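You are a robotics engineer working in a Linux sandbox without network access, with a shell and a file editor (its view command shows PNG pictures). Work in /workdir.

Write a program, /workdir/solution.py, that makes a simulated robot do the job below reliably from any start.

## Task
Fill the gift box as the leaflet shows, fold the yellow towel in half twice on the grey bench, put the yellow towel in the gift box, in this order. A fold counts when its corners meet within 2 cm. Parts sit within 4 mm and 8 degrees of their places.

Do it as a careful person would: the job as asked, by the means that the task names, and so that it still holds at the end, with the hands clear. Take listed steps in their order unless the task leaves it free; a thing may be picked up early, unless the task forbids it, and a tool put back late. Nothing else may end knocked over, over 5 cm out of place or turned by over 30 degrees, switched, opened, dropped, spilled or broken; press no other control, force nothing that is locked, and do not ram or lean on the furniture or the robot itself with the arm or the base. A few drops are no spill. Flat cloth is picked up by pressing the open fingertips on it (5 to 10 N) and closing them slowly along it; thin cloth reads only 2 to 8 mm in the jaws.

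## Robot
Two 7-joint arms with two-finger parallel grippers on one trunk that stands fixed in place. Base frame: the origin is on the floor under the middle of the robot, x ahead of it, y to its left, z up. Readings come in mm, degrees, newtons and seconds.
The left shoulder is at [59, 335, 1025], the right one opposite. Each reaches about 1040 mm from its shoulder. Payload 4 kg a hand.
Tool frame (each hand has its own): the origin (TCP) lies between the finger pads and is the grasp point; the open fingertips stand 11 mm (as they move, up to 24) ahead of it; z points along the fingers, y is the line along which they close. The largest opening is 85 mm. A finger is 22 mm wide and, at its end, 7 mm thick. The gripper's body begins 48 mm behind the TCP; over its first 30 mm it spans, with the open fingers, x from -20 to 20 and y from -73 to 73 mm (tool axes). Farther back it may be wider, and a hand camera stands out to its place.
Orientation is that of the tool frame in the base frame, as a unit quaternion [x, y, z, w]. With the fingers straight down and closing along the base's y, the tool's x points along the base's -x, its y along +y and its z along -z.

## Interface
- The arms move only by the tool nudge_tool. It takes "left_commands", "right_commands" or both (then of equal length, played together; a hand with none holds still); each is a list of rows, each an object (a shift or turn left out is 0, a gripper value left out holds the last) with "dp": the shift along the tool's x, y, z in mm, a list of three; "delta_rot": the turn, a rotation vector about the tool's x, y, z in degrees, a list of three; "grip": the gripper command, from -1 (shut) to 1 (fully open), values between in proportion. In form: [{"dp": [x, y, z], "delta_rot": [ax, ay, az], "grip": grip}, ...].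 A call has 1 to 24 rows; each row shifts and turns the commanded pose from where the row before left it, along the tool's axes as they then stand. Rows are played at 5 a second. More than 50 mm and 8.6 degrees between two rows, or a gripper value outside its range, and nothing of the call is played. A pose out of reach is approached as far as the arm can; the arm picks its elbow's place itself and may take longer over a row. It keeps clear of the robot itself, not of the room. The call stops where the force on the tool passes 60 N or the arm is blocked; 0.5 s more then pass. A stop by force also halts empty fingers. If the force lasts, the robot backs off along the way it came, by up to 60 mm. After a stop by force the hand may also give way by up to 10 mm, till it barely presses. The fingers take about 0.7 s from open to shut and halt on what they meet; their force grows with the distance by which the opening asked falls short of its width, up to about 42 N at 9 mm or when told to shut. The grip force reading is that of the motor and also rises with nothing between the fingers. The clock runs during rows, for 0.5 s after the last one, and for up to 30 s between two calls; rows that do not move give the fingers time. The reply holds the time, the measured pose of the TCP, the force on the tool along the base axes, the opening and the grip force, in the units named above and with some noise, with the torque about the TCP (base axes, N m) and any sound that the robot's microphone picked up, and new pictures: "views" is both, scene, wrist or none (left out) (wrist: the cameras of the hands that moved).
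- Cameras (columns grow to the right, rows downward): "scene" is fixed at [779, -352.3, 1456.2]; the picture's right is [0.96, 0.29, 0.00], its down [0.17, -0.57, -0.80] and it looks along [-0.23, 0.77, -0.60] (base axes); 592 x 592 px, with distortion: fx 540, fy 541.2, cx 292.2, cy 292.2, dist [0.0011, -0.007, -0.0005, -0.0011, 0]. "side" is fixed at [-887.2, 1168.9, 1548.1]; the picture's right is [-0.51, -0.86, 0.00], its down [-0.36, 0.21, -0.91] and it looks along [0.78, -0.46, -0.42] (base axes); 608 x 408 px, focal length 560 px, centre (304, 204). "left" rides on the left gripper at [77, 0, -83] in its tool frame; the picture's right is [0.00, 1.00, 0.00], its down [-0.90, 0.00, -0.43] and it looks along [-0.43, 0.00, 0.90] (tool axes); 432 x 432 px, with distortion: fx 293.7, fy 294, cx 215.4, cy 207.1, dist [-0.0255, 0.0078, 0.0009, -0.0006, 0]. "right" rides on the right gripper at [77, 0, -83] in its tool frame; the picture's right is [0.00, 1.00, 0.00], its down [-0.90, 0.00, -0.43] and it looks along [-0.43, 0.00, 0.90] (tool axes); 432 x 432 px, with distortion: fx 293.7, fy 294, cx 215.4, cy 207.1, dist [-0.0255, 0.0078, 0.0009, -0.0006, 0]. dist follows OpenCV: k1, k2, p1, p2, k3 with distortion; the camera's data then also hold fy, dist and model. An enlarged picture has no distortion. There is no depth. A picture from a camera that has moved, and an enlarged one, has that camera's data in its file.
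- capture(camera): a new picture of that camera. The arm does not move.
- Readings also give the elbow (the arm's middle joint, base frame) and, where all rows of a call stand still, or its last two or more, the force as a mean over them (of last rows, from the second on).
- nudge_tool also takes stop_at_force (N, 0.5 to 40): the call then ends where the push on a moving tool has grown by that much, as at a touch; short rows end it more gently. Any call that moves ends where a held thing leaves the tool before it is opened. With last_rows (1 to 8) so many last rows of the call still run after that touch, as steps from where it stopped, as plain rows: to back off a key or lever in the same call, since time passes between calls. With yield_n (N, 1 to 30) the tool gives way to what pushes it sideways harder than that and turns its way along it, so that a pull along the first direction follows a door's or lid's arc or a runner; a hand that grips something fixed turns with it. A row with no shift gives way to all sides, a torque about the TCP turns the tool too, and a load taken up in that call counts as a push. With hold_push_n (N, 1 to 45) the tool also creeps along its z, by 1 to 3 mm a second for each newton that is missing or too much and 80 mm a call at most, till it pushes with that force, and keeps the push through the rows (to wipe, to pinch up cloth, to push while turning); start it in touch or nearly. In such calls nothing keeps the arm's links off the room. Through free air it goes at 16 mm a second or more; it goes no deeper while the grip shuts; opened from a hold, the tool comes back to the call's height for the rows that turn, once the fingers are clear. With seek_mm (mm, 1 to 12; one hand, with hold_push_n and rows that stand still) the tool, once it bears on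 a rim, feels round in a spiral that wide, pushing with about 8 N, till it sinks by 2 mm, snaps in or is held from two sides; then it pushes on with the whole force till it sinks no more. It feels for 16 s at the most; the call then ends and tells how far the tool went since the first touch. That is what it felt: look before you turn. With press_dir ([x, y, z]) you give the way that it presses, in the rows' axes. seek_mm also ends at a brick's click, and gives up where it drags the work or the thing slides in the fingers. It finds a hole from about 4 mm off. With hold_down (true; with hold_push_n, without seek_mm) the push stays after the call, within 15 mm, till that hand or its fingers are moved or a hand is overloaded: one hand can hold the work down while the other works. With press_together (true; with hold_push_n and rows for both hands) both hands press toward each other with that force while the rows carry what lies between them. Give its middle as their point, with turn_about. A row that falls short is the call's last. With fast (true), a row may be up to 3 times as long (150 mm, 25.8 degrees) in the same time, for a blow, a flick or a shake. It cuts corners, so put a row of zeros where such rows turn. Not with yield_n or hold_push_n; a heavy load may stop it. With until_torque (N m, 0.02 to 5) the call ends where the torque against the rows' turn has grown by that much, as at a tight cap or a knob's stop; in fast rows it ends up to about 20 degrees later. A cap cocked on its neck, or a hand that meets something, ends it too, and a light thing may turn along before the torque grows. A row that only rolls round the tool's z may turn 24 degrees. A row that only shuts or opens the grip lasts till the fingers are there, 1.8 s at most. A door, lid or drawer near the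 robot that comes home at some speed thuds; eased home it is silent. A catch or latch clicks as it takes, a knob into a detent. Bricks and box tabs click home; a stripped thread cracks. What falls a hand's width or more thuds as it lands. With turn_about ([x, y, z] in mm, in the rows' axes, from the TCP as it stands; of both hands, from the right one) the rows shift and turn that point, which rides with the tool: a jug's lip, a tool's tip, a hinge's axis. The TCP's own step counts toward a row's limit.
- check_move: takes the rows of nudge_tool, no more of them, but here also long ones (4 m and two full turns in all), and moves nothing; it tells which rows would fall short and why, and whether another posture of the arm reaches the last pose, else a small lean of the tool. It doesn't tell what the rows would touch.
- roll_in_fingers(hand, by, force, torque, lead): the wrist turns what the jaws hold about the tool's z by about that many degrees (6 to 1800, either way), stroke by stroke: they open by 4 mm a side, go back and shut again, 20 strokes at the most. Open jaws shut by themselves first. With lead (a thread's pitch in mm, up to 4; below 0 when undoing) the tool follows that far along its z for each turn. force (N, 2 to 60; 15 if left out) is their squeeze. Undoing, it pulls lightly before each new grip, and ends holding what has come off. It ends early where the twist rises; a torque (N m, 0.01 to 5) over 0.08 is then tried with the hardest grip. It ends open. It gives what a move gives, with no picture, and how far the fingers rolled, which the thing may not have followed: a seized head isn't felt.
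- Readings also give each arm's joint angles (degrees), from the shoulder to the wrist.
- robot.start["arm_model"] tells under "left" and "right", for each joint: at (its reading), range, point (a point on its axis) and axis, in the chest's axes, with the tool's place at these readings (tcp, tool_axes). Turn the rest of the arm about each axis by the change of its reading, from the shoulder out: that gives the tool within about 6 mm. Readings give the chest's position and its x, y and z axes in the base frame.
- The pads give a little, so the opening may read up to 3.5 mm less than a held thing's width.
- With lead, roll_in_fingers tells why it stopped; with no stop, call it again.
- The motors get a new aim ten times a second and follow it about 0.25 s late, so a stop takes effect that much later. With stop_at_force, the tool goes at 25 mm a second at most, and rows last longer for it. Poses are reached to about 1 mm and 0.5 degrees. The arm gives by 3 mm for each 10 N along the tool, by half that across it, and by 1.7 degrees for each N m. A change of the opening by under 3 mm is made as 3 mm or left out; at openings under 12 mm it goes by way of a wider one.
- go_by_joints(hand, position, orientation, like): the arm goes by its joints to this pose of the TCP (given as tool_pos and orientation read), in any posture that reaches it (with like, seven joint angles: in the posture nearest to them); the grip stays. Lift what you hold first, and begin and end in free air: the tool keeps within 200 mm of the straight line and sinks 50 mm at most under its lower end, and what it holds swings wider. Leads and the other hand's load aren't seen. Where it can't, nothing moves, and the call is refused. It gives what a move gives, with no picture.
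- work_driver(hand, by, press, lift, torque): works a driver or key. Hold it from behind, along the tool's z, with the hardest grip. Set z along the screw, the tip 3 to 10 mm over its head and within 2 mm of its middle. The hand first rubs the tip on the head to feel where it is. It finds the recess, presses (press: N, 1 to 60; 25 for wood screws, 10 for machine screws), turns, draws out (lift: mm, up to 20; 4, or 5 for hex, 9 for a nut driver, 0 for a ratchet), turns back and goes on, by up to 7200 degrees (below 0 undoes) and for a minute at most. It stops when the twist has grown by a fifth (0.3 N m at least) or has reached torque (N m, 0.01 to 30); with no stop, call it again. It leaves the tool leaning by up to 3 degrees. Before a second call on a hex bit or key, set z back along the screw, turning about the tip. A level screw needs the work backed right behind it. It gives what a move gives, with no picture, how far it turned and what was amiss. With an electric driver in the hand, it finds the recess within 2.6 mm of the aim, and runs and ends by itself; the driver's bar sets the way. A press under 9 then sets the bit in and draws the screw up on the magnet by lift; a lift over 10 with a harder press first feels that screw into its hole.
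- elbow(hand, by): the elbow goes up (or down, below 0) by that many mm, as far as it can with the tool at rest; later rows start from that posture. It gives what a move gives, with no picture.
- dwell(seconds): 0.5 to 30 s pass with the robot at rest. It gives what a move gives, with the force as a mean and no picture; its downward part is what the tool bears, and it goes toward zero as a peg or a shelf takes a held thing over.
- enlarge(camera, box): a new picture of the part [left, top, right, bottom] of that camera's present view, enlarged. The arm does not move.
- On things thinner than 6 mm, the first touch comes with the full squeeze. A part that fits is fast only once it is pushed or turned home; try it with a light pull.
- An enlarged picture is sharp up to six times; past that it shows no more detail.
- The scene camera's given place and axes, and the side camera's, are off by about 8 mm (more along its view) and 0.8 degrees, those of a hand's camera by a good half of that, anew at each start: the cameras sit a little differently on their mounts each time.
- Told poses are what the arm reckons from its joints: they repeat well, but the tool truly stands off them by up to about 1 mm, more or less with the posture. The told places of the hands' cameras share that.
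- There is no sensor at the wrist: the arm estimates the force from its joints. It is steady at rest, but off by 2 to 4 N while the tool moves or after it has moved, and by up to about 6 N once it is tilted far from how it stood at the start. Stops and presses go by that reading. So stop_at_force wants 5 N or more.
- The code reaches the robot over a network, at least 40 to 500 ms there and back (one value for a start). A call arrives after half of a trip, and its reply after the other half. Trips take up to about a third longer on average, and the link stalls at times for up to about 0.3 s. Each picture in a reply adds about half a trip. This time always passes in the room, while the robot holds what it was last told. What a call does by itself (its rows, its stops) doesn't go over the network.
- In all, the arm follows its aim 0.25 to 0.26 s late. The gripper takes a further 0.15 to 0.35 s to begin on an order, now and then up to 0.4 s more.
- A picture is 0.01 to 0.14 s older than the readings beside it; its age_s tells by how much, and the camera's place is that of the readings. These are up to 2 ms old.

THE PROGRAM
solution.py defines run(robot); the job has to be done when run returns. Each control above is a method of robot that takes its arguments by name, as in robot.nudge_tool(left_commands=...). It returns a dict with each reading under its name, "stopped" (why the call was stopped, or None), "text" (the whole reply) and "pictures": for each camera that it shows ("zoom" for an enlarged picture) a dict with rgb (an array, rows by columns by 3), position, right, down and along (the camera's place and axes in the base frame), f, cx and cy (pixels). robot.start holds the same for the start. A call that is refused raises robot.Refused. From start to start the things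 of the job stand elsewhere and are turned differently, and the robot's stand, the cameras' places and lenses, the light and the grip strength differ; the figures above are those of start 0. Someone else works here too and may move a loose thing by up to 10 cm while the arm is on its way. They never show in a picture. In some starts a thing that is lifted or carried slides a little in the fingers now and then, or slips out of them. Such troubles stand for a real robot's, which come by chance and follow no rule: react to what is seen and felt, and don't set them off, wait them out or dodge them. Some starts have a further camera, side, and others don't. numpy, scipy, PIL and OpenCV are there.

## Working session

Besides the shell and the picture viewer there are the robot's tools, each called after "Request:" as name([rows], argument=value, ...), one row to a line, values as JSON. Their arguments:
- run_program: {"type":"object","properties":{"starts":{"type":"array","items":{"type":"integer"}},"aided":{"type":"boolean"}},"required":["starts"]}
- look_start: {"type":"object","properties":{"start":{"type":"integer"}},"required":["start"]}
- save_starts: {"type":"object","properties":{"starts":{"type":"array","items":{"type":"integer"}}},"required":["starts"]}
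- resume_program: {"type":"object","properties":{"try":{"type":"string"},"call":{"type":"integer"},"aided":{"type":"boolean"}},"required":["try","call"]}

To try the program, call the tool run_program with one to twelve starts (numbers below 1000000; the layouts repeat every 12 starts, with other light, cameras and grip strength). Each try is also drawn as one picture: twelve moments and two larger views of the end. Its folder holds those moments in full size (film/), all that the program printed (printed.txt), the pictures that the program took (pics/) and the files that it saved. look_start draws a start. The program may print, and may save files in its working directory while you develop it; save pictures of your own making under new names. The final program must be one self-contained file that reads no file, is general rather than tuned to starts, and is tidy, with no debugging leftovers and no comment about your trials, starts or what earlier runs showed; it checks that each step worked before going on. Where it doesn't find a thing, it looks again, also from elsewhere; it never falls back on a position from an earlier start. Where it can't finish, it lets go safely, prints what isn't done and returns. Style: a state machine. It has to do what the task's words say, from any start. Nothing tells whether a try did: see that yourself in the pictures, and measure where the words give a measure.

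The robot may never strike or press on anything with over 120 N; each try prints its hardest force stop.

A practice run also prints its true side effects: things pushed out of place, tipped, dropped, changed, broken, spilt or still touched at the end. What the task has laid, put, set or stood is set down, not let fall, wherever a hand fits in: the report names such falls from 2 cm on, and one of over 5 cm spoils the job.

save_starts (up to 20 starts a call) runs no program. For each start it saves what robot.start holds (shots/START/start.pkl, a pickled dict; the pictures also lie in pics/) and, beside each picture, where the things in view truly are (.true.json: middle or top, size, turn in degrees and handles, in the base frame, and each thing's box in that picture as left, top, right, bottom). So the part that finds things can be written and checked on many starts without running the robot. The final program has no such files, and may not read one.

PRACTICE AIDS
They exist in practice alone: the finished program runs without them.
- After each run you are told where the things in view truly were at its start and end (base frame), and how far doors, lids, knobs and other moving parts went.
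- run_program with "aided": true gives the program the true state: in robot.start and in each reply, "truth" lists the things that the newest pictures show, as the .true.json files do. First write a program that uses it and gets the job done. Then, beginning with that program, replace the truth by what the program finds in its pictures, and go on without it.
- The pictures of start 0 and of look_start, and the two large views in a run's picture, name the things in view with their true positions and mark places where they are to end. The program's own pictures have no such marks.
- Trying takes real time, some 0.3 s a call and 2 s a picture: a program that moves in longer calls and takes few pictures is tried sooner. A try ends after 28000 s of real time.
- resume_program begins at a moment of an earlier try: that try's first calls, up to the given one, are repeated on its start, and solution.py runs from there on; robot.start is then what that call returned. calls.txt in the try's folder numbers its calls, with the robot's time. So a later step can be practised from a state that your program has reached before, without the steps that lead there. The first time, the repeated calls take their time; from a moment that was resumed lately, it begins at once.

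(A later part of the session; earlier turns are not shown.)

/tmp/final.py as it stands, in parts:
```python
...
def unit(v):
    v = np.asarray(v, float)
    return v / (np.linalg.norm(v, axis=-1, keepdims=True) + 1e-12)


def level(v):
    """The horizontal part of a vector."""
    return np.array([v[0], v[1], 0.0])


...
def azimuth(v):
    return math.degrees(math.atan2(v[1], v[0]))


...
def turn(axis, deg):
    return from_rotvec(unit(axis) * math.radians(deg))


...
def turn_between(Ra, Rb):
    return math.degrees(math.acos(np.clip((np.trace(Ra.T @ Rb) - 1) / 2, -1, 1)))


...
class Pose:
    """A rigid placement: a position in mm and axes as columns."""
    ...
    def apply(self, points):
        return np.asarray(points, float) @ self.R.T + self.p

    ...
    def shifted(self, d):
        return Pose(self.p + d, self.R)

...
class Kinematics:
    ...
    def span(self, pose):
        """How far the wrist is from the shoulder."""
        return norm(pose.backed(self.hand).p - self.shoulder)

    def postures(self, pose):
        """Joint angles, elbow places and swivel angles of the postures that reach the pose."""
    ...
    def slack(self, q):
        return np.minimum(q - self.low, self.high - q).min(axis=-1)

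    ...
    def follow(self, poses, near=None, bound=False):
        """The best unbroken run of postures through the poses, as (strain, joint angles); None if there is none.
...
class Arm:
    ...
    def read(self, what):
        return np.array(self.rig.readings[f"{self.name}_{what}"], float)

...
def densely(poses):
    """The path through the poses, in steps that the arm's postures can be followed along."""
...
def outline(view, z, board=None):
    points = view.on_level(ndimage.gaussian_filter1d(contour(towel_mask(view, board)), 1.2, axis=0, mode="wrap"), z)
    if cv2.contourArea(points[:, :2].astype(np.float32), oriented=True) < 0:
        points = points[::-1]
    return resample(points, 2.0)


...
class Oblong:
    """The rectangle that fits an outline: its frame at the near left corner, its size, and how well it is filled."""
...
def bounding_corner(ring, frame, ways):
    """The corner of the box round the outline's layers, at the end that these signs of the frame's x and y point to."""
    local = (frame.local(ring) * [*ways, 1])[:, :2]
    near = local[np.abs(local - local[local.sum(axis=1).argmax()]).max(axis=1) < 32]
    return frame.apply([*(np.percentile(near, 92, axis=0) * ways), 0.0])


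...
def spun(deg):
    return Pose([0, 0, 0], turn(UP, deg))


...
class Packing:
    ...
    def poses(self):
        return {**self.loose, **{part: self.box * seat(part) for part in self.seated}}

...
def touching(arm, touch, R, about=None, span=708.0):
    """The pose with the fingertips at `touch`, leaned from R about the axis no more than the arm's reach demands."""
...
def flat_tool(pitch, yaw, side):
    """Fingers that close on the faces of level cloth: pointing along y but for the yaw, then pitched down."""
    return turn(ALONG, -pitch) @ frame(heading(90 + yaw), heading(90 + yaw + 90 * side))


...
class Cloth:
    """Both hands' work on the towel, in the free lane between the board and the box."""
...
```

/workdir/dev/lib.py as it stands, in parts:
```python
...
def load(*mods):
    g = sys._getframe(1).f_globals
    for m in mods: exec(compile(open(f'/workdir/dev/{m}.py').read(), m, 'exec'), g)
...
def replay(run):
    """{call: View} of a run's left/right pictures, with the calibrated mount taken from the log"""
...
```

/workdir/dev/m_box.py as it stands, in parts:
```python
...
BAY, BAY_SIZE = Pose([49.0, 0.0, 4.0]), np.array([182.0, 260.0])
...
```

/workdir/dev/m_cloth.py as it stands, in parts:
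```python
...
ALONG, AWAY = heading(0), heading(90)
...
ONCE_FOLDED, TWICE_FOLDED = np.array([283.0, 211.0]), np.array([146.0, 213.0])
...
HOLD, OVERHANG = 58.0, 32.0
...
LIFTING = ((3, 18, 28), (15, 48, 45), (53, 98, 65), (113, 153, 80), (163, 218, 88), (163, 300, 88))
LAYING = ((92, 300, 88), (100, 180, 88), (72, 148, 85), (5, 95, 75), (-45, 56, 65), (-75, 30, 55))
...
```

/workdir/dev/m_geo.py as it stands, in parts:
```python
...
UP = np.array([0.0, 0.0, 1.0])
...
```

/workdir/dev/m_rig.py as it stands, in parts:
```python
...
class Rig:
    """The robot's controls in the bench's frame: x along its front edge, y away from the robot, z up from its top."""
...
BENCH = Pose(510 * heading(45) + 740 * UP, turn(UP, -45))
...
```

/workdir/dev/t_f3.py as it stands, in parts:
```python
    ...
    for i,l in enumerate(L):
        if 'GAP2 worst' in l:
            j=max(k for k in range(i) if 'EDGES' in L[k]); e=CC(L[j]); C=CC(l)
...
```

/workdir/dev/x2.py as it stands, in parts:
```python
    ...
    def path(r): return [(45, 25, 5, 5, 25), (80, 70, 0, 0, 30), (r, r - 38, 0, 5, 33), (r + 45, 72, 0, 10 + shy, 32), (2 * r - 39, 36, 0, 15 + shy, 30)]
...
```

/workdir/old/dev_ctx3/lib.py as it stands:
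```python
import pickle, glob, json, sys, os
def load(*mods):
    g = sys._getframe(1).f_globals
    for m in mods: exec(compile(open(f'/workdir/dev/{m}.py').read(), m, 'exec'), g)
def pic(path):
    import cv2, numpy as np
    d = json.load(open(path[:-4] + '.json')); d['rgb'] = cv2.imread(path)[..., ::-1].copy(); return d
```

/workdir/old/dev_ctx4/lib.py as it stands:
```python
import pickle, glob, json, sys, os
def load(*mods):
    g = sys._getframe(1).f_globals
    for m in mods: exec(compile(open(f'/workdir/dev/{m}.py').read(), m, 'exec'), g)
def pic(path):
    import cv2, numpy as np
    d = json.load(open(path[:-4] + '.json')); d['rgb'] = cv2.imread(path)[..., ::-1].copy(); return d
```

View /workdir/v/a.png

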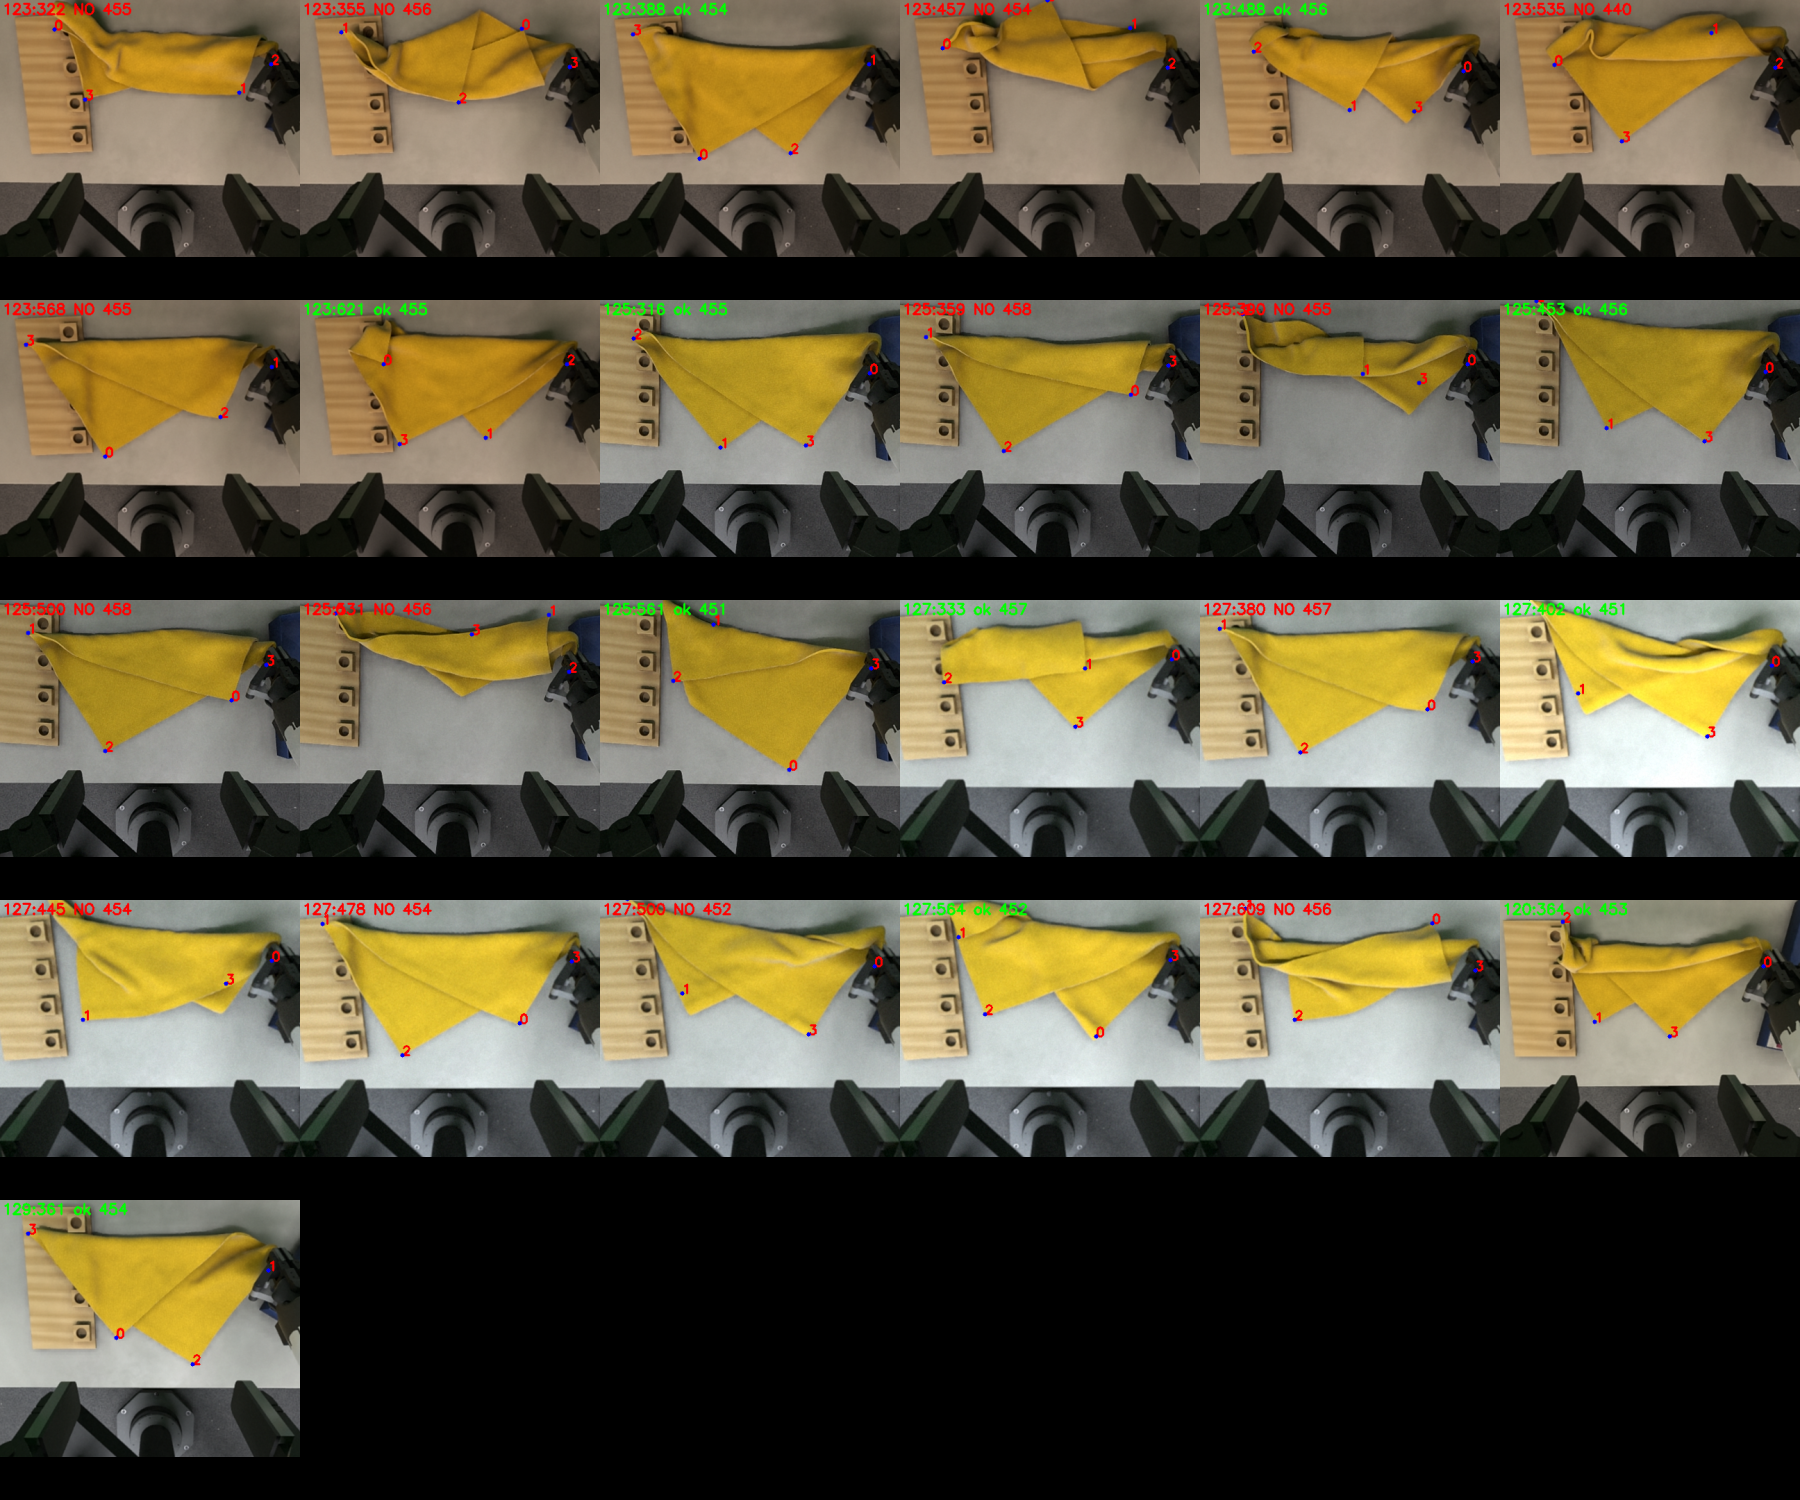

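```bash
cd /workdir/dev; cat > t_lay.py <<'E'
import re,glob,sys,numpy as np
I=lambda x:str(np.round(x).astype(int).tolist()).replace(' ','')
def C(l,k=0): return np.array(eval(re.findall(r'\[\[.*?\]\]',l[l.index(']')+1:])[k]),float)
for d in sorted(sum((glob.glob('/workdir/runs/'+a) for a in sys.argv[1:]),[])):
    L=open(d+'/log.txt').read().split('\n')
    for i,l in enumerate(L):
        if 'GAP3 worst' not in l: continue
        last=lambda key:[x for x in L[:i] if key in x]
        e=C(last('EDGES')[-1],-1); g2=C(last('GAP2')[-1]); lf=list(np.argsort(e[:,0])[:2]); rt=list(np.argsort(e[:,0])[2:])
        LL,UL=sorted(lf,key=lambda j:e[j,2]); LR,UR=sorted(rt,key=lambda j:e[j,2]); o=[LL,UL,UR,LR]
        W,B=C(l,0),C(l,1); a=np.radians(float([x for x in L[i:] if 'OBLONG' in x][0].split(']')[2].split()[0]))
        A=np.linalg.lstsq(np.c_[W[:,:2]-W[:,:2].mean(0)],B[:,:2]-B[:,:2].mean(0),rcond=None)[0]; t=np.arctan2(A[0,1]-A[1,0],A[0,0]+A[1,1]); R=np.array([[np.cos(t),np.sin(t),0],[-np.sin(t),np.cos(t),0],[0,0,1]])
        legs=last('] LEG')[-3:]; st=last('] STACK')[-1]
        rel=lambda X:I((X-X[UL])[[LL,UR,LR]][:,1:])
        g=np.array(eval(re.findall(r'\[[^\[\]]*\]',legs[2])[1]))
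        ob=[x for x in L[i:] if 'OBLONG' in x][0]
        print(d[-12:-9],d[-3:],f'rot{-np.degrees(t):4.0f}','bench',I((g2-g2[UL])[[LL,UR,LR]][:,1]),'w',st.split()[3],'hang z',I(C(legs[0])[o,2]-300),'laid',I(((C(legs[2])-g)@R)[o][:,1:]),'end',I(((W-g)@R)[o][:,1]),'len',re.findall(r'\[[^\[\]]*\]',ob)[-2:])
E
python3 t_lay.py '051_*' '049_*'
```

```text
049 108 rot-102 bench [-7,-3,-4] w 8.4 hang z [24,14,31,27] laid [[-27,11],[-11,7],[-9,31],[-8,22]] end [-37,-20,-30,-29] len ['[144.7, 213.7]', '[154.7, 217.1]']
049 109 rot  -0 bench [3,-1,3] w 9.2 hang z [25,28,31,33] laid [[-26,10],[-21,18],[-14,24],[-2,36]] end [-35,-35,-30,-31] len ['[144.3, 211.4]', '[147.1, 214.6]']
049 110 rot  -5 bench [3,-5,3] w 9.2 hang z [14,24,32,26] laid [[-29,-2],[-25,8],[-24,19],[1,33]] end [-38,-32,-34,-26] len ['[146.4, 213.0]', '[149.1, 218.0]']
049 111 rot-115 bench [-4,-2,-4] w 8.9 hang z [23,20,25,33] laid [[-30,10],[-20,7],[-8,22],[-5,35]] end [-40,-25,-26,-34] len ['[147.7, 216.4]', '[153.0, 218.8]']
049 112 rot -75 bench [3,-6,-4] w 8.8 hang z [17,22,31,34] laid [[-32,-3],[-25,8],[-19,22],[-9,33]] end [-41,-30,-32,-34] len ['[148.0, 210.9]', '[149.8, 216.4]']
049 113 rot  13 bench [4,-5,-3] w 9.8 hang z [17,25,32,33] laid [[-22,3],[-18,11],[-15,23],[-2,38]] end [-26,-24,-27,-27] len ['[145.9, 209.2]', '[149.6, 211.3]']
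049 116 rot   5 bench [-13,-18,-2] w 8.9 hang z [34,14,39,28] laid [[-18,20],[-16,-3],[-14,30],[3,31]] end [-27,-17,-28,-16] len ['[140.9, 211.3]', '[144.3, 214.9]']
049 117 rot -28 bench [-1,-5,-6] w 9.5 hang z [18,18,25,31] laid [[-16,8],[-10,11],[-7,22],[-2,34]] end [-25,-19,-22,-26] len ['[144.9, 212.4]', '[149.8, 216.7]']
049 119 rot -22 bench [-1,-5,-5] w 9.2 hang z [19,17,25,32] laid [[-24,5],[-19,4],[-19,16],[-7,33]] end [-30,-24,-29,-35] len ['[146.4, 213.7]', '[150.0, 217.8]']
051 120 rot-104 bench [-1,-3,2] w 9.1 hang z [22,23,32,29] laid [[-37,7],[-30,9],[-25,18],[-15,27]] end [-54,-38,-35,-33] len ['[147.5, 217.9]', '[149.9, 229.6]']
051 121 rot   1 bench [-4,-4,-4] w 9.2 hang z [23,20,26,31] laid [[-24,11],[-16,14],[-14,19],[-6,34]] end [-39,-28,-26,-28] len ['[149.2, 216.3]', '[153.8, 225.5]']
051 122 rot  -5 bench [-3,-8,-8] w 9.5 hang z [21,18,30,34] laid [[-21,8],[-16,7],[-15,20],[-5,35]] end [-39,-24,-27,-29] len ['[148.5, 217.1]', '[151.9, 225.6]']
051 124 rot -74 bench [-8,-6,-8] w 9.2 hang z [25,19,25,32] laid [[-24,14],[-20,7],[-16,18],[-5,35]] end [-40,-25,-27,-33] len ['[147.5, 215.5]', '[149.8, 218.0]']
051 126 rot  19 bench [-4,-5,-6] w 8.7 hang z [21,19,27,33] laid [[-21,10],[-14,13],[-13,21],[-8,33]] end [-33,-25,-25,-31] len ['[151.4, 213.8]', '[155.7, 216.1]']
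051 128 rot  -6 bench [-1,-9,-2] w 8.7 hang z [22,22,32,32] laid [[-22,10],[-17,16],[-20,27],[-1,38]] end [-32,-29,-36,-30] len ['[149.1, 209.5]', '[155.7, 212.8]']
051 129 rot -31 bench [-5,-12,-10] w 9.2 hang z [18,13,27,28] laid [[-23,5],[-15,3],[-17,20],[-3,35]] end [-32,-22,-31,-32] len ['[144.2, 214.4]', '[147.1, 217.2]']
051 130 rot -88 bench [-6,-13,-6] w 9.2 hang z [24,19,32,30] laid [[-26,7],[-17,8],[-16,25],[-1,35]] end [-33,-22,-33,-30] len ['[145.5, 210.3]', '[150.7, 214.9]']
051 131 rot -18 bench [-3,-5,-5] w 9.2 hang z [22,21,27,33] laid [[-26,1],[-22,4],[-14,16],[-3,35]] end [-29,-24,-25,-30] len ['[145.1, 213.9]', '[148.0, 217.3]']
```

```bash
cd /workdir/dev; cat > t_chk.py <<'E'
from lib import *
import re
load('m_geo','m_kin','m_rig','d_exp','m_col','m_out','m_box','m_part','m_hand')
note=lambda *a:None
I=lambda x:str(np.round(x).astype(int).tolist()).replace(' ','')
def C(l,k=0): return np.array(eval(re.findall(r'\[\[.*?\]\]',l[l.index(']')+1:])[k]),float)
for d in sorted(sum((glob.glob('/workdir/runs/'+a) for a in sys.argv[1:]),[])):
    L=open(d+'/log.txt').read().split('\n'); V=None
    for i,l in enumerate(L):
        if 'GAP2 worst' not in l: continue
        V=V or replay(os.path.basename(d))
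        el=[x for x in L[:i] if 'EDGES' in x][-1]; e=C(el,-1); g2=C(l); lf=list(np.argsort(e[:,0])[:2]); rt=list(np.argsort(e[:,0])[2:])
        LL,UL=sorted(lf,key=lambda j:e[j,2]); LR,UR=sorted(rt,key=lambda j:e[j,2])
        nl=np.array(eval(re.findall(r'\[[^\[\]]*\]',el)[1]))
        ob=[x for x in L[i:] if 'OBLONG' in x]
        if not ob: continue
        k=int(ob[0][1:].split()[0]); v=V[max(j for j in V if j<=k and V[j].camera=='left' and V[j].whole is None)]
        ring=outline(v,14.0); o=Oblong(ring); b=bounding_corner(ring,o.frame,(-1,-1))
        print(d[-12:-9],d[-3:],'gap',l.split()[4],'rel',I((g2-g2[UL])[[LL,UR,LR],:2]),'ULmoved',I((g2-e)[UL,:2]),'nl err',I((nl-e[UL])[:2]),'shift',I((b-nl)[:2]),'size',o.size.round(1),o.overall.round(1))
E
python3 t_chk.py '047_*' '048_*' '049_*' '051_*'
```

```text
/04 t72 gap 17 rel [[3,5],[-3,0],[14,5]] ULmoved [-18,1] nl err [-4,-2] shift [-19,2] size [146.4 208.2] [148.5 213.3]
/04 t73 gap 21 rel [[9,-3],[12,8],[-1,-8]] ULmoved [-12,3] nl err [-4,-3] shift [-12,-3] size [145.9 208. ] [148.2 214.2]
/04 t78 gap 19 rel [[5,-1],[14,0],[0,-13]] ULmoved [-14,8] nl err [-3,-2] shift [-14,-4] size [145.2 210.3] [147.6 217.7]
/04 t80 gap 15 rel [[5,-2],[-5,-1],[9,-7]] ULmoved [-19,1] nl err [-6,-6] shift [-21,-3] size [146.4 213.6] [149.8 217. ]
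/04 t81 gap 14 rel [[5,-3],[-2,-6],[10,0]] ULmoved [-7,3] nl err [-2,-4] shift [-12,0] size [148.4 206.5] [169.8 215.5]
/04 t82 gap 16 rel [[7,-5],[-3,-6],[12,-1]] ULmoved [-16,1] nl err [-4,-4] shift [-18,-2] size [144.4 209.4] [148.6 212.5]
/04 t89 gap 13 rel [[5,-2],[-3,-4],[10,-3]] ULmoved [-14,0] nl err [-7,-4] shift [-14,-4] size [146.4 211.1] [149.1 214.3]
/04 t91 gap 15 rel [[7,1],[-2,-3],[13,1]] ULmoved [-17,0] nl err [-4,-3] shift [-17,-1] size [146.2 208.8] [149.8 212.3]
049 108 gap 28 rel [[14,-7],[27,-3],[17,-4]] ULmoved [0,-3] nl err [-2,-13] shift [3,-2] size [144.4 214.2] [151.6 218.1]
049 109 gap 14 rel [[3,3],[-8,-1],[5,3]] ULmoved [-5,-3] nl err [-2,0] shift [-13,-3] size [146.5 209.4] [150.  213.6]
049 110 gap 20 rel [[6,3],[-1,-5],[17,3]] ULmoved [-17,2] nl err [-6,-2] shift [-14,-3] size [146.2 211.7] [148.  216.5]
049 111 gap 13 rel [[11,-4],[2,-2],[13,-4]] ULmoved [-6,-2] nl err [-2,-3] shift [-5,-7] size [146.4 213.6] [152.8 217. ]
049 112 gap 15 rel [[7,3],[0,-6],[15,-4]] ULmoved [-26,0] nl err [-4,-4] shift [-24,-4] size [144.6 211.6] [147.6 215. ]
049 113 gap 14 rel [[7,4],[1,-5],[14,-3]] ULmoved [-18,0] nl err [-4,-1] shift [-16,-5] size [143.5 211.4] [146.5 216.4]
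049 115 gap 18 rel [[7,-5],[-1,-11],[12,-13]] ULmoved [-14,3] nl err [-3,-5] shift [-17,-10] size [145.7 216.2] [149.3 220.8]
049 116 gap 22 rel [[-2,-13],[0,-18],[15,-2]] ULmoved [-15,4] nl err [-10,-7] shift [-12,-6] size [142.2 208.1] [145.1 216.7]
049 117 gap 19 rel [[7,-1],[-11,-5],[4,-6]] ULmoved [-4,3] nl err [-4,-4] shift [-14,-6] size [154.1 211.8] [173.1 229.1]
049 118 gap 25 rel [[10,-4],[7,-4],[26,-1]] ULmoved [-2,-5] nl err [-2,-7] shift [1,-6] size [145.8 209.8] [151.4 212.9]
049 119 gap 14 rel [[9,-1],[-1,-5],[14,-5]] ULmoved [-11,-1] nl err [-2,-4] shift [-12,-8] size [146.1 212.1] [150.  216.5]
051 120 gap 14 rel [[10,-1],[-3,-3],[6,2]] ULmoved [-16,-1] nl err [-1,-4] shift [-17,1] size [146.4 209.9] [149.7 213.7]
051 121 gap 27 rel [[8,-4],[-19,-4],[-3,-4]] ULmoved [-3,-1] nl err [-4,-6] shift [-19,0] size [150.5 212.3] [154.6 217.4]
051 122 gap 27 rel [[9,-3],[-17,-8],[-7,-8]] ULmoved [-1,-1] nl err [-6,-7] shift [-14,-5] size [151.7 212.6] [153.8 217.7]
051 124 gap 15 rel [[9,-8],[-6,-6],[0,-8]] ULmoved [-2,-4] nl err [-2,-10] shift [-6,-8] size [148.7 210.3] [178.6 237.9]
051 126 gap 27 rel [[8,-4],[-19,-5],[-6,-6]] ULmoved [-1,1] nl err [-5,-5] shift [-18,-3] size [151.6 212. ] [155.3 215.9]
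051 128 gap 26 rel [[7,-1],[-18,-9],[-5,-2]] ULmoved [0,2] nl err [-4,-2] shift [-17,-5] size [150.2 211. ] [154.5 214.4]
051 129 gap 13 rel [[12,-5],[1,-12],[5,-10]] ULmoved [0,1] nl err [0,-6] shift [1,-6] size [151.9 210.3] [179.9 223.7]
051 130 gap 13 rel [[11,-6],[2,-13],[4,-6]] ULmoved [-2,2] nl err [-2,-5] shift [0,-6] size [145.9 210.3] [149.1 214. ]
051 131 gap 14 rel [[10,-3],[-4,-5],[1,-5]] ULmoved [0,3] nl err [-2,-3] shift [-4,-4] size [147.4 212.8] [149.5 217.4]
```

```bash
cd /workdir/dev; cat t_f3.py; python3 t_f3.py '049_*'; python3 t_f3.py '051_*'
```

```text
import pickle,re,glob,sys,numpy as np
from lib import *
load('m_geo','m_kin','m_rig'); base=BENCH.inverse()
I=lambda x:str(np.round(x).astype(int).tolist()).replace(' ','')
for d in sorted(glob.glob('/workdir/runs/'+sys.argv[1])):
    L=open(d+'/log.txt').read().split('\n'); log=pickle.load(open(d+'/log.pkl','rb'))
    CC=lambda l:np.array(eval(l[l.rindex('[['):]))
    for i,l in enumerate(L):
        if 'GAP2 worst' in l:
            j=max(k for k in range(i) if 'EDGES' in L[k]); e=CC(L[j]); C=CC(l)
            lf=list(np.argsort(e[:,0])[:2]); rt=list(np.argsort(e[:,0])[2:]); o=np.argsort(C[:,2]); LL,UL=[k for k in o if k in lf]; UR,LR=[k for k in o if k in rt]
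            low=[x for x in L[j:i] if ' LOW ' in x][0]; k=int(low[1:].split()[0]); took=[x for x in L[j:i] if ' TOOK ' in x][0]; kt=int(took[1:].split()[0])
            g=np.array(eval(low[low.index('] [',low.index('LOW'))+2:].split('] ')[0]+']')); lo=CC(low); t=CC(took)
            r=log[kt][2]; P=base*Pose(r['right_tool_pos'],Rotation.from_quat(r['right_orientation']).as_matrix()); 
            print(d[-12:-9],d[-3:],f"w{log[k][2]['right_width']}",'x0',e[UL,0],'took UR',I(t[UR]-P.apply([0,0,24])),'LR',I(t[LR]-P.apply([0,0,24])),'| low g',I(g-[*e[UL,:2],0]),'UL',I(lo[UL]-e[UL])[:-1].split(',')[0][1:],'UR',I(lo[UR]-g),'LR',I(lo[LR]-g),'| end UL',(C[UL]-e[UL])[0],'UR',(C[UR]-lo[UR])[0],'LR',(C[LR]-lo[LR])[0],'=',(C[UR]-C[UL])[0])
049 108 w4.3 x0 -136 took UR [5,-19,6] LR [6,-19,0] | low g [40,6,29] UL -1 UR [5,-9,10] LR [5,-9,3] | end UL 0 UR -28 LR -18 = 17
049 109 w6.4 x0 -40 took UR [4,-22,22] LR [5,-19,0] | low g [37,13,29] UL -5 UR [7,-12,23] LR [4,-9,2] | end UL -5 UR -57 LR -41 = -8
049 110 w5.9 x0 -161 took UR [4,-18,23] LR [2,-12,-3] | low g [37,5,27] UL -16 UR [8,-10,26] LR [2,-1,0] | end UL -17 UR -63 LR -39 = -1
049 111 w6.9 x0 -148 took UR [2,-22,13] LR [7,-21,-4] | low g [39,9,27] UL -5 UR [4,-11,16] LR [4,-10,-2] | end UL -6 UR -47 LR -36 = 2
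049 112 w6.4 x0 -204 took UR [4,-23,20] LR [4,-19,-1] | low g [37,6,28] UL -12 UR [12,-10,23] LR [4,-8,1] | end UL -26 UR -75 LR -52 = 0
049 113 w6.6 x0 -116 took UR [2,-25,19] LR [4,-20,-1] | low g [36,10,28] UL -11 UR [5,-13,22] LR [3,-10,1] | end UL -18 UR -58 LR -43 = 1
049 115 w6.7 x0 -91 took UR [0,-24,15] LR [9,-22,-3] | low g [37,7,27] UL -4 UR [3,-11,17] LR [8,-10,-4] | end UL -14 UR -55 LR -47 = -1
049 116 w4.8 x0 -147 took UR [4,-25,19] LR [2,-9,-4] | low g [32,12,26] UL -13 UR [8,-18,20] LR [2,1,-1] | end UL -16 UR -54 LR -33 = 2
049 117 w6.8 x0 -137 took UR [1,-22,12] LR [4,-20,-5] | low g [36,8,29] UL -2 UR [4,-10,15] LR [3,-9,-3] | end UL -4 UR -55 LR -39 = -11
049 118 w4.1 x0 -69 took UR [0,-21,11] LR [5,-20,2] | low g [37,6,29] UL -2 UR [4,-12,12] LR [4,-10,3] | end UL -2 UR -36 LR -17 = 7
049 119 w6.0 x0 -120 took UR [1,-24,12] LR [8,-21,-6] | low g [40,9,32] UL -5 UR [4,-15,12] LR [6,-9,-6] | end UL -11 UR -56 LR -43 = -1
051 120 w4.3 x0 -154 took UR [3,-14,15] LR [3,-13,-4] | low g [28,8,36] UL -14 UR [6,-7,18] LR [2,-2,-1] | end UL -16 UR -53 LR -40 = -3
051 121 w5.0 x0 -64 took UR [4,-20,17] LR [4,-18,-5] | low g [33,6,37] UL -4 UR [6,-12,18] LR [2,-8,-3] | end UL -3 UR -61 LR -41 = -19
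051 122 w6.5 x0 -151 took UR [2,-20,17] LR [5,-20,-5] | low g [33,5,37] UL -1 UR [8,-12,19] LR [5,-9,-3] | end UL -1 UR -59 LR -46 = -17
051 124 w6.8 x0 -209 took UR [1,-16,11] LR [7,-21,-3] | low g [39,4,35] UL 0 UR [6,-9,13] LR [6,-10,-2] | end UL -2 UR -53 LR -47 = -6
051 126 w6.0 x0 -113 took UR [2,-20,19] LR [3,-19,-4] | low g [36,6,37] UL -1 UR [6,-12,22] LR [3,-9,-2] | end UL -1 UR -62 LR -46 = -19
051 128 w6.5 x0 -139 took UR [2,-23,15] LR [2,-17,-3] | low g [35,11,36] UL 0 UR [5,-12,17] LR [2,-6,-1] | end UL 0 UR -58 LR -42 = -18
051 129 w6.7 x0 -144 took UR [0,-23,10] LR [4,-20,-3] | low g [40,8,37] UL 0 UR [4,-15,12] LR [4,-10,-2] | end UL 0 UR -43 LR -39 = 1
051 130 w6.3 x0 -78 took UR [-2,-25,10] LR [3,-18,-2] | low g [39,6,36] UL -2 UR [1,-16,12] LR [2,-8,0] | end UL -2 UR -40 LR -39 = 2
051 131 w5.9 x0 -121 took UR [2,-25,11] LR [9,-20,-6] | low g [38,11,36] UL 0 UR [4,-15,12] LR [7,-10,-6] | end UL 0 UR -46 LR -44 = -4
```

```bash
cd /workdir/dev; cat > t_once.py <<'E'
from t_fold import *
I=lambda x:str(np.round(x).astype(int).tolist()).replace(' ','')
import re,glob
for pat in sys.argv[1:]:
  for d in sorted(glob.glob('/workdir/runs/'+pat)):
    L=open(d+'/log.txt').read().split('\n')
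    for i,l in enumerate(L):
        if 'GAP1' in l:
            t=C([x for x in L[:i] if ' TOOK ' in x][-1]); up=list(np.argsort(t[:,1])[:2]); up.sort(key=lambda i:t[i,0]); low=[{0:1,1:0,2:3,3:2}[i] for i in up]; g=C(l)
            ob=[x for x in L[i:] if 'OBLONG' in x]
            print(d[-12:-9],d[-3:],'gap',I((g[up]-g[low])[:,:2]),ob and re.findall(r'\[[^\[\]]*\]',ob[0])[-2:], [x.split()[3] for x in L[i:] if 'STATE' in x][1:2])
E
python3 t_once.py '047_*' '048_*' '049_*' '051_*'; grep -h "PINCH right" /workdir/runs/049_start1{08,18,16}/log.txt | cut -c1-40 | tail -20 | tr '\n' ';'
```

```text
/04 t72 gap [[-5,-4],[-10,-8]] ['[283.3, 207.7]', '[289.2, 215.5]'] ['fold_twice']
/04 t73 gap [[-10,3],[-12,-16]] ['[283.9, 209.0]', '[289.2, 215.4]'] ['fold_twice']
/04 t78 gap [[-5,1],[-12,-12]] ['[281.7, 207.1]', '[289.8, 214.5]'] ['fold_twice']
/04 t80 gap [[-5,3],[-10,4]] ['[280.6, 209.0]', '[288.6, 212.4]'] ['fold_twice']
/04 t81 gap [[-7,3],[-10,-8]] ['[282.5, 209.3]', '[288.4, 215.5]'] ['fold_twice']
/04 t82 gap [[-6,4],[-9,-7]] ['[282.1, 209.7]', '[288.8, 213.9]'] ['fold_twice']
/04 t88 gap [[-10,30],[-17,12]] ['[285.1, 216.8]', '[289.2, 219.0]'] ['take_ends']
/04 t88 gap [[-13,31],[-21,10]] ['[287.7, 217.1]', '[295.4, 220.0]'] ['take_ends']
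/04 t89 gap [[-5,2],[-11,-2]] ['[283.0, 208.7]', '[291.6, 211.7]'] ['fold_twice']
/04 t91 gap [[-6,0],[-9,-6]] ['[283.0, 208.8]', '[289.1, 213.2]'] ['fold_twice']
049 108 gap [[-14,8],[-15,3]] ['[289.1, 209.5]', '[294.9, 213.3]'] ['fold_twice']
049 109 gap [[-4,-2],[-9,-4]] ['[280.4, 208.2]', '[287.8, 212.2]'] ['fold_twice']
049 110 gap [[-5,-3],[-10,-10]] ['[282.1, 209.8]', '[289.6, 216.3]'] ['fold_twice']
049 111 gap [[-11,4],[-12,2]] ['[285.6, 209.2]', '[291.1, 212.0]'] ['fold_twice']
049 112 gap [[-7,-3],[-10,-5]] ['[282.8, 208.8]', '[290.1, 212.8]'] ['fold_twice']
049 113 gap [[-6,-6],[-9,-4]] ['[282.8, 207.8]', '[288.9, 213.5]'] ['fold_twice']
049 115 gap [[-7,5],[-13,4]] ['[284.3, 209.6]', '[290.0, 212.3]'] ['fold_twice']
049 116 gap [[-1,-12],[-13,-13]] ['[279.7, 209.6]', '[286.7, 215.3]'] ['fold_twice']
049 117 gap [[-8,1],[-12,-1]] ['[283.2, 208.9]', '[291.0, 212.2]'] ['fold_twice']
049 118 gap [[-9,4],[-13,1]] ['[284.4, 208.3]', '[293.5, 211.1]'] ['fold_twice']
049 119 gap [[-8,2],[-12,0]] ['[284.2, 208.2]', '[289.3, 211.7]'] ['fold_twice']
051 120 gap [[-10,1],[-15,-5]] ['[286.3, 208.2]', '[292.5, 214.5]'] ['fold_twice']
051 121 gap [[-8,5],[-13,0]] ['[284.3, 208.6]', '[293.9, 211.2]'] ['fold_twice']
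051 122 gap [[-9,7],[-11,0]] ['[285.4, 208.5]', '[293.7, 212.3]'] ['fold_twice']
051 124 gap [[-9,8],[-17,6]] ['[286.0, 209.9]', '[292.5, 211.8]'] ['fold_twice']
051 126 gap [[-8,4],[-9,0]] ['[284.3, 208.6]', '[292.6, 211.4]'] ['fold_twice']
051 128 gap [[-7,1],[-12,-5]] ['[284.7, 208.0]', '[291.7, 212.8]'] ['fold_twice']
051 129 gap [[-12,6],[-14,-2]] ['[287.0, 207.7]', '[294.8, 212.2]'] ['fold_twice']
051 130 gap [[-10,5],[-17,-7]] ['[285.9, 208.1]', '[293.2, 212.6]'] ['fold_twice']
051 131 gap [[-10,2],[-13,-1]] ['[284.6, 207.0]', '[289.9, 210.7]'] ['fold_twice']
[405 649.8] PINCH right w 7.6 [39.0, 60.;[435 712.9] PINCH right w 4.3 [-19.0, 43;[472 800.4] PINCH right w 4.0 [136.0, 49;[497 842.2] PINCH right w 4.8 [108.0, 77;[333 487.3] PINCH right w 6.8 [48.0, 92.;[365 549.4] PINCH right w 4.1 [72.0, 31.;[396 614.6] PINCH right w 6.8 [37.0, 60.;[423 677.1] PINCH right w 4.4 [44.0, 41.;[456 748.1] PINCH right w 4.1 [103.0, 13;[489 816.9] PINCH right w 4.4 [69.0, 47.;[522 880.8] PINCH right w 4.1 [61.0, 120;[551 940.9] PINCH right w 5.6 [18.0, 56.;[590 1034.6] PINCH right w 4.8 [192.0, 4;[615 1078.4] PINCH right w 6.8 [183.0, 7;[573 683.7] PINCH right w 6.0 [52.0, 91.;[609 773.9] PINCH right w 4.1 [6.0, 107.;[630 836.1] PINCH right w 4.3 [85.0, 116;[664 909.2] PINCH right w 3.6 [24.0, 110;[702 998.2] PINCH right w 6.7 [113.0, 36;[727 1038.1] PINCH right w 6.7 [92.0, 59;
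```

```bash
cd /workdir/dev; ./lo 051_start126 415 447 230 | grep -v "captu\|enlar"; cat m_kin.py
```

```text
[417 609.9] ZOOM2 [53,-36.5,0] 0.2 worst 26 [[68,-29,16],[55,-29,8],[74,-24,5],[81,-27,0]]
[417 609.9] OBLONG [53,-36.5,0] 0.2 [150.8,217.6] [157.3,220.9] 0.936
[420 613.5] FINDBOX 7499 [404.4,200.1,0] 19.5 0.70 57
[420 613.5] BOX [404.6,199.6,0] 19.6
[420 613.5] TROUBLE put_towel_in the arm finds no way to carry the towel
[424 619.1] ZOOM2 [52.8,-35.9,0] 0.3 worst 26 [[68,-29,16],[55,-29,8],[74,-24,5],[81,-27,0]]
[424 619.1] OBLONG [52.8,-35.9,0] 0.3 [151.3,216.7] [157.3,222.2] 0.932
[427 622.8] FINDBOX 7501 [404.3,199.7,-0] 19.4 0.73 55
[427 622.8] BOX [404.3,199.6,-0] 19.7
[427 622.8] TROUBLE put_towel_in the arm finds no way to carry the towel
[431 627.7] ZOOM2 [53.4,-36.4,0] 0.5 worst 26 [[68,-29,16],[55,-29,8],[74,-24,5],[81,-27,0]]
[431 627.7] OBLONG [53.4,-36.4,0] 0.5 [151.4,216.8] [156,221] 0.943
[434 631.3] FINDBOX 7514 [404.2,200.1,0] 19.4 0.70 57
[434 631.3] BOX [404.4,199.7,0] 19.5
[436 636.9]   ! ['every row is in reach']
[436 636.9] REACHES every row is in reach
[438 640.7] STACK 8.7 worst 28 [[71,-16,45],[57,-24,22],[74,-17,19],[84,-20,16]]
[439 646.1] LEG 8.7 [111,162,301] worst 36 [[78,181,333],[61,173,327],[77,157,319],[89,150,321]]
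[440 649.9] LEG 8.7 [406,297,303] worst 33 [[368,285,331],[356,274,319],[375,274,312],[389,271,312]]
[441 653.8] LEG 8.7 [461,141,33] worst 30 [[428,121,66],[414,112,54],[431,116,46],[445,114,43]]
[443 658] GAP3 worst 28 [[429,98,25],[415,99,14],[433,105,11],[443,100,7]] [[-60,-104,21],[-73,-99,10],[-54,-99,7],[-46,-107,3]]
[446 661.6] FINDBOX 7567 [404.3,199.6,0] 19.4 0.73 55
[446 661.6] BOX [404.5,199.5,0] 19.6
[447 661.6] ZOOM3 [415.7,90,4] 17.5 worst 28 [[429,98,25],[415,99,14],[433,105,11],[443,100,7]]
[447 661.6] INSIDE True [82.6,112.7]
[447 661.6] OBLONG [-75.1,-107.3,0] -2 [151.4,213.8] [155.7,216.1] 0.954


# ---------------------------------------------------------------- arm kinematics

def turns_about(axis, rad):
    """A stack of rotation matrices about the y (1) or z (2) axis."""
    c, s = np.cos(rad), np.sin(rad)
    i, j = (0, 1) if axis == 2 else (2, 0)
    R = np.zeros(np.shape(rad) + (3, 3))
    R[..., axis, axis] = 1
    R[..., i, i], R[..., i, j], R[..., j, i], R[..., j, j] = c, -s, s, c
    return R


class Kinematics:
    """The arm as a ball shoulder, an elbow and a ball wrist; good to a few degrees."""

    SWIVELS = np.radians(np.arange(-80, 81, 10))

    def __init__(self, model, chest):
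        point, axis, tcp = chest.apply(model["point"]), np.array(model["axis"]) @ chest.R.T, chest.apply(model["tcp"])
        self.facing = chest.R
        self.shoulder = at_height(point[0], point[1][2])
        self.upper, self.fore = norm(point[3] - self.shoulder), norm(point[5] - point[3])
        self.hand = norm(tcp - point[5])
        self.sign = np.ones(7)
        self.sign[0::2] = np.sign([axis[0][2], axis[2] @ (point[3] - point[1]),
                                   axis[4] @ (point[5] - point[3]), axis[6] @ (tcp - point[5])])
        self.low, self.high = np.array(model["range"], float).T

    def span(self, pose):
        """How far the wrist is from the shoulder."""
        return norm(pose.backed(self.hand).p - self.shoulder)

    def postures(self, pose):
        """Joint angles, elbow places and swivel angles of the postures that reach the pose."""
        wrist = pose.p - self.hand * pose.R[:, 2]
        span = norm(wrist - self.shoulder)
        if not 230 < span < self.upper + self.fore - 8:
            return np.zeros((0, 7)), np.zeros((0, 3)), np.zeros(0)
        line = (wrist - self.shoulder) / span
        above = unit(UP - line * line[2])
        along = (span ** 2 + self.upper ** 2 - self.fore ** 2) / (2 * span)
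        out = np.outer(np.cos(self.SWIVELS), above) + np.outer(np.sin(self.SWIVELS), np.cross(line, above))
        elbow = self.shoulder + along * line + math.sqrt(self.upper ** 2 - along ** 2) * out
        a, b = unit(elbow - self.shoulder) @ self.facing, unit(wrist - elbow) @ self.facing
        found = []
        for back in (1, -1):
            q1, q2 = np.arctan2(back * a[:, 1], back * a[:, 0]), back * np.arccos(a[:, 2])
            R = turns_about(2, q1) @ turns_about(1, q2)
            f = np.einsum("nji,nj->ni", R, b)
            q3, q4 = np.arctan2(f[:, 1], f[:, 0]), np.arccos(f[:, 2])
            R = R @ turns_about(2, q3) @ turns_about(1, q4)
            W = R.transpose(0, 2, 1) @ self.facing.T @ (pose.R * [-1, -1, 1])
            for flip in (1, -1):
                q5 = np.arctan2(flip * W[:, 1, 2], flip * W[:, 0, 2])
                q6 = flip * np.arccos(np.clip(W[:, 2, 2], -1, 1))
                q7 = np.arctan2(flip * W[:, 2, 1], -flip * W[:, 2, 0])
                found.append(np.degrees(np.column_stack([q1, q2, q3, q4, q5, q6, q7])) * self.sign)
        return np.vstack(found), np.tile(elbow, (4, 1)), np.tile(np.degrees(self.SWIVELS), 4)

    def slack(self, q):
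        return np.minimum(q - self.low, self.high - q).min(axis=-1)

    def strain(self, q, swivel):
        """Low for postures with the elbow up, the wrist bent the usual way and the joints far from their ends."""
        return (np.abs(swivel) * 0.5 + 0.15 * np.abs(q[:, 2]) + 0.1 * np.abs(q[:, 4]) + 0.05 * np.abs(q[:, 6])
                + 3 * np.maximum(0, 18 - self.slack(q)) + np.maximum(0, np.abs(q[:, 2]) - 85) + 0.7 * (q[:, 5] < 0) * np.abs(q[:, 4]))

    def follow(self, poses, near=None, bound=False):
        """The best unbroken run of postures through the poses, as (strain, joint angles); None if there is none.

        It begins preferably near the given joint angles or, if `bound`, right at them."""
        cost = runs = None
        for pose in poses:
            q, elbow, swivel = self.postures(pose)
            ok = (self.slack(q) > 2) & (elbow[:, 2] > self.shoulder[2] - 60) & (np.abs(q[:, 4]) < 120)
            if not ok.any():
                return None
            q, own = q[ok], self.strain(q[ok], swivel[ok]) / len(poses)
            if runs is None:
                jump = 0.0 if near is None else np.abs(q - near).max(axis=1)
                cost = own + np.where(bound & (jump > 35), np.inf, 0.3 * jump)
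                runs = q[:, None]
                continue
            jump = np.abs(q[:, None] - runs[None, :, -1]).max(axis=2)
            total = cost[None] + np.where(jump < 50, 0.1 * jump, np.inf)
            best = total.argmin(axis=1)
            cost = total.min(axis=1) + own
            runs = np.concatenate([runs[best], q[:, None]], axis=1)
        return (float(cost.min()), runs[cost.argmin()]) if np.isfinite(cost.min()) else None

    def tool(self, q):
        """The tool's pose at these joint angles."""
        R, p = self.facing, self.shoulder
        for i, a in enumerate(np.radians(np.asarray(q) * self.sign)):
            R = R @ turns_about(1 if i % 2 else 2, a)
            if i % 2:
                p = p + R[:, 2] * (self.upper, self.fore, self.hand)[i // 2]
        return Pose(p, R * [-1, -1, 1])

    def stations(self, start, end, height, pitch, bend):
        """Postures on a way round from one to another: the arm rises, turns its wrist up there, and comes down again."""
        bearing = azimuth(self.facing.T @ (self.tool(start).p + self.tool(end).p - 2 * self.shoulder))
        raised, lifters = [self.sign[0] * bearing, pitch, 0.0, bend], np.eye(7)[1::2]
        posts = np.array([start, [*raised, *start[4:]], [*raised, *end[4:]], end])
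        for a, b in zip(posts, posts[1:]):
            for q in np.linspace(a, b, math.ceil(np.abs(b - a).max() / 50) + 1)[1:]:
                for _ in range(25):
                    if self.tool(q).p[2] < height:
                        q = q + 3 * unit([self.tool(q + step).p[2] - self.tool(q).p[2] for step in lifters]) @ lifters
                yield np.clip(q, self.low + 5, self.high - 5)
```

```bash
cd /workdir/dev; ls t_*.py | tr '\n' ' '; grep -h "] BOX" /workdir/runs/051_*/log.txt | awk '{print $4,$5,$7}' | tr -d '[],' | awk '{k=int($1/8)" "int($2/8); if(!(k in s)){s[k]=1; print}}' | tr '\n' ';'; grep -h LANE /workdir/runs/051_*/log.txt | cut -d']' -f2- | tr '\n' ';'; grep -n "BAY" m_*.py | head; cat t_ways.py 2>/dev/null
```

```text
t_49.py t_A.py t_b.py t_b2.py t_bite.py t_bite2.py t_bite3.py t_bk.py t_blk.py t_blk2.py t_blk3.py t_c.py t_c2.py t_c3.py t_cal9.py t_carry.py t_chk.py t_cup.py t_cup2.py t_cv.py t_d.py t_d2.py t_drift.py t_f.py t_f2.py t_f3.py t_fb.py t_fl.py t_flip.py t_fold.py t_fold2.py t_fold3.py t_fold4.py t_fold5.py t_fold6.py t_g.py t_g2.py t_gj.py t_h.py t_h2.py t_h3.py t_hem.py t_hh.py t_hh2.py t_hh3.py t_hh4.py t_j.py t_l.py t_last.py t_lat.py t_lat2.py t_lay.py t_m.py t_m2.py t_mc.py t_nc.py t_ne.py t_once.py t_p.py t_pp.py t_q.py t_q2.py t_rc.py t_s.py t_s2.py t_st.py t_sw.py t_tab.py t_tm.py t_tm2.py t_top.py t_v.py t_wb.py 339.3 197.9 78.3;425.7 174.8 -1.2;423.8 173.2 -1.3;332.1 192.6 173.9;333.9 183.8 174.2;380.7 202.0 65.3;379.8 196.9 65.2;266.1 192.4 108.2;377.9 213.1 -171.9;409.0 195.5 19.9;404.4 199.4 19.6;426.6 200.6 66.2;424.3 197.7 66.2;343.1 204.6 -1.0;346.6 204.4 -1.3;404.8 230.5 90.1;393.9 196.9 -19.0; LANE -10.0 [-195.8, 181.8]; LANE 76.3 [-139.0, 276.3]; LANE -10.0 [-236.9, 175.9]; LANE -3.6 [-163.7, 196.4]; LANE -60.9 [-238.2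, 104.1]; LANE 21.5 [-195.2, 221.5]; LANE 26.0 [-189.5, 226.0]; LANE 42.4 [-161.9, 242.4]; LANE -1.5 [-298.0, 198.5]; LANE 6.8 [-143.2, 188.3]; LANE 69.2 [-238.1, 269.2]; LANE 14.3 [-189.0, 214.3];m_box.py:7:BAY, BAY_SIZE = Pose([49.0, 0.0, 4.0]), np.array([182.0, 260.0])
m_job.py:245:        self.laid, way = self.cloth.take_stack(Oblong(self.ring), self.packing.box * BAY)
m_job.py:253:        inside = (np.abs((self.packing.box * BAY).local(self.ring)[:, :2]) < BAY_SIZE / 2 + 10).all()
m_job.py:256:        note('INSIDE', inside, np.abs((self.packing.box * BAY).local(self.ring)[:, :2]).max(axis=0))  #D
```

```bash
cd /workdir/dev; cat t_carry.py; cat > t_ways.py <<'E'
from lib import *
load('m_geo','m_kin','m_rig','d_exp','m_col','m_out','m_box','m_part','m_hand','m_plan','m_pack','m_cloth')
note=lambda *a:None
log=pickle.load(open('/workdir/runs/051_start126/log.pkl','rb'))
class R: start={**log[0][2],'pictures':{}}
rig=Rig(R,BENCH); acc={}
for n,k,r in log[:421]: acc.update(r)
rig.readings.update(acc)
box=Pose([404.4,199.7,0],turn(UP,19.5)); c=Cloth(rig,box,Pose([-304,180,0]),[]); arm=rig.left
bay=box*BAY; x=c.edge.p[0]-73+HOLD
for end, yaw, side in itertools.product((bay, bay * spun(180)), range(-20, 31, 10), (-1, 1)):
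    places = [(Pose([x, 0, 0]), ALONG, step) for step in LIFTING]
    about = unit(np.cross(level(end.p - arm.kin.shoulder), UP)) + 2 * end.R[:, 0]
    places += [(end * Pose([HOLD - TWICE_FOLDED[0] / 2, 0, 0]), about, step) for step in LAYING]
    wished = [place.R @ flat_tool(pitch, yaw, side) for place, _, (_, _, pitch) in places]
    try: poses = [touching(arm, place.apply([0, y, z]), R, about, 714) for (place, about, (y, z, _)), R in zip(places, wished)]
    except Trouble: print(round(azimuth(end.R[:,0])),yaw,side,'unreach'); continue
    P=densely([poses[0].shifted([0, -45, -20]), *poses])
    n=next((i for i in range(1,len(P)+1) if not arm.kin.follow(P[:i],arm.joints)),None)
    print(round(azimuth(end.R[:,0])),yaw,side,n,len(P),[round(turn_between(p.R,R)) for p,R in zip(poses,wished)], n and (P[n-1].p.round(),arm.kin.span(P[n-1]).round(),arm.kin.slack(arm.kin.postures(P[n-1])[0]).max(initial=-99).round(1)))
E
python3 t_ways.py
```

```text
from lib import *
load('m_geo','m_kin','m_rig','d_exp','m_col','m_out','m_box','m_part','m_hand','m_plan','m_pack','m_cloth','x3')
note=lambda *a:0
class Rb: start=pickle.load(open('/workdir/shots/0/start.pkl','rb'))
rig=Rig(Rb,BENCH)
for k in range(12):
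    t=things(k)['gift']; b=BENCH.inverse()*Pose(at_height(t['centre'],740),turn(UP,t['yaw'])); s=Cloth(rig,b,Pose([-260,190,0]),[])
    x=min(s.bounds[1]-97,150); print(k,round(x),end=' ')
    try: r=plan(s,x-14,b*BAY)
    except IndexError: passTraceback (most recent call last):
  File "/workdir/dev/t_ways.py", line 20, in <module>
    print(round(azimuth(end.R[:,0])),yaw,side,n,len(P),[round(turn_between(p.R,R)) for p,R in zip(poses,wished)], n and (P[n-1].p.round(),arm.kin.span(P[n-1]).round(),arm.kin.slack(arm.kin.postures(P[n-1])[0]).max(initial=-99).round(1)))
                                                                                                                                          ^^^^^^^^^^^^^^^^^^^^^^^^^^
AttributeError: 'float' object has no attribute 'round'
```

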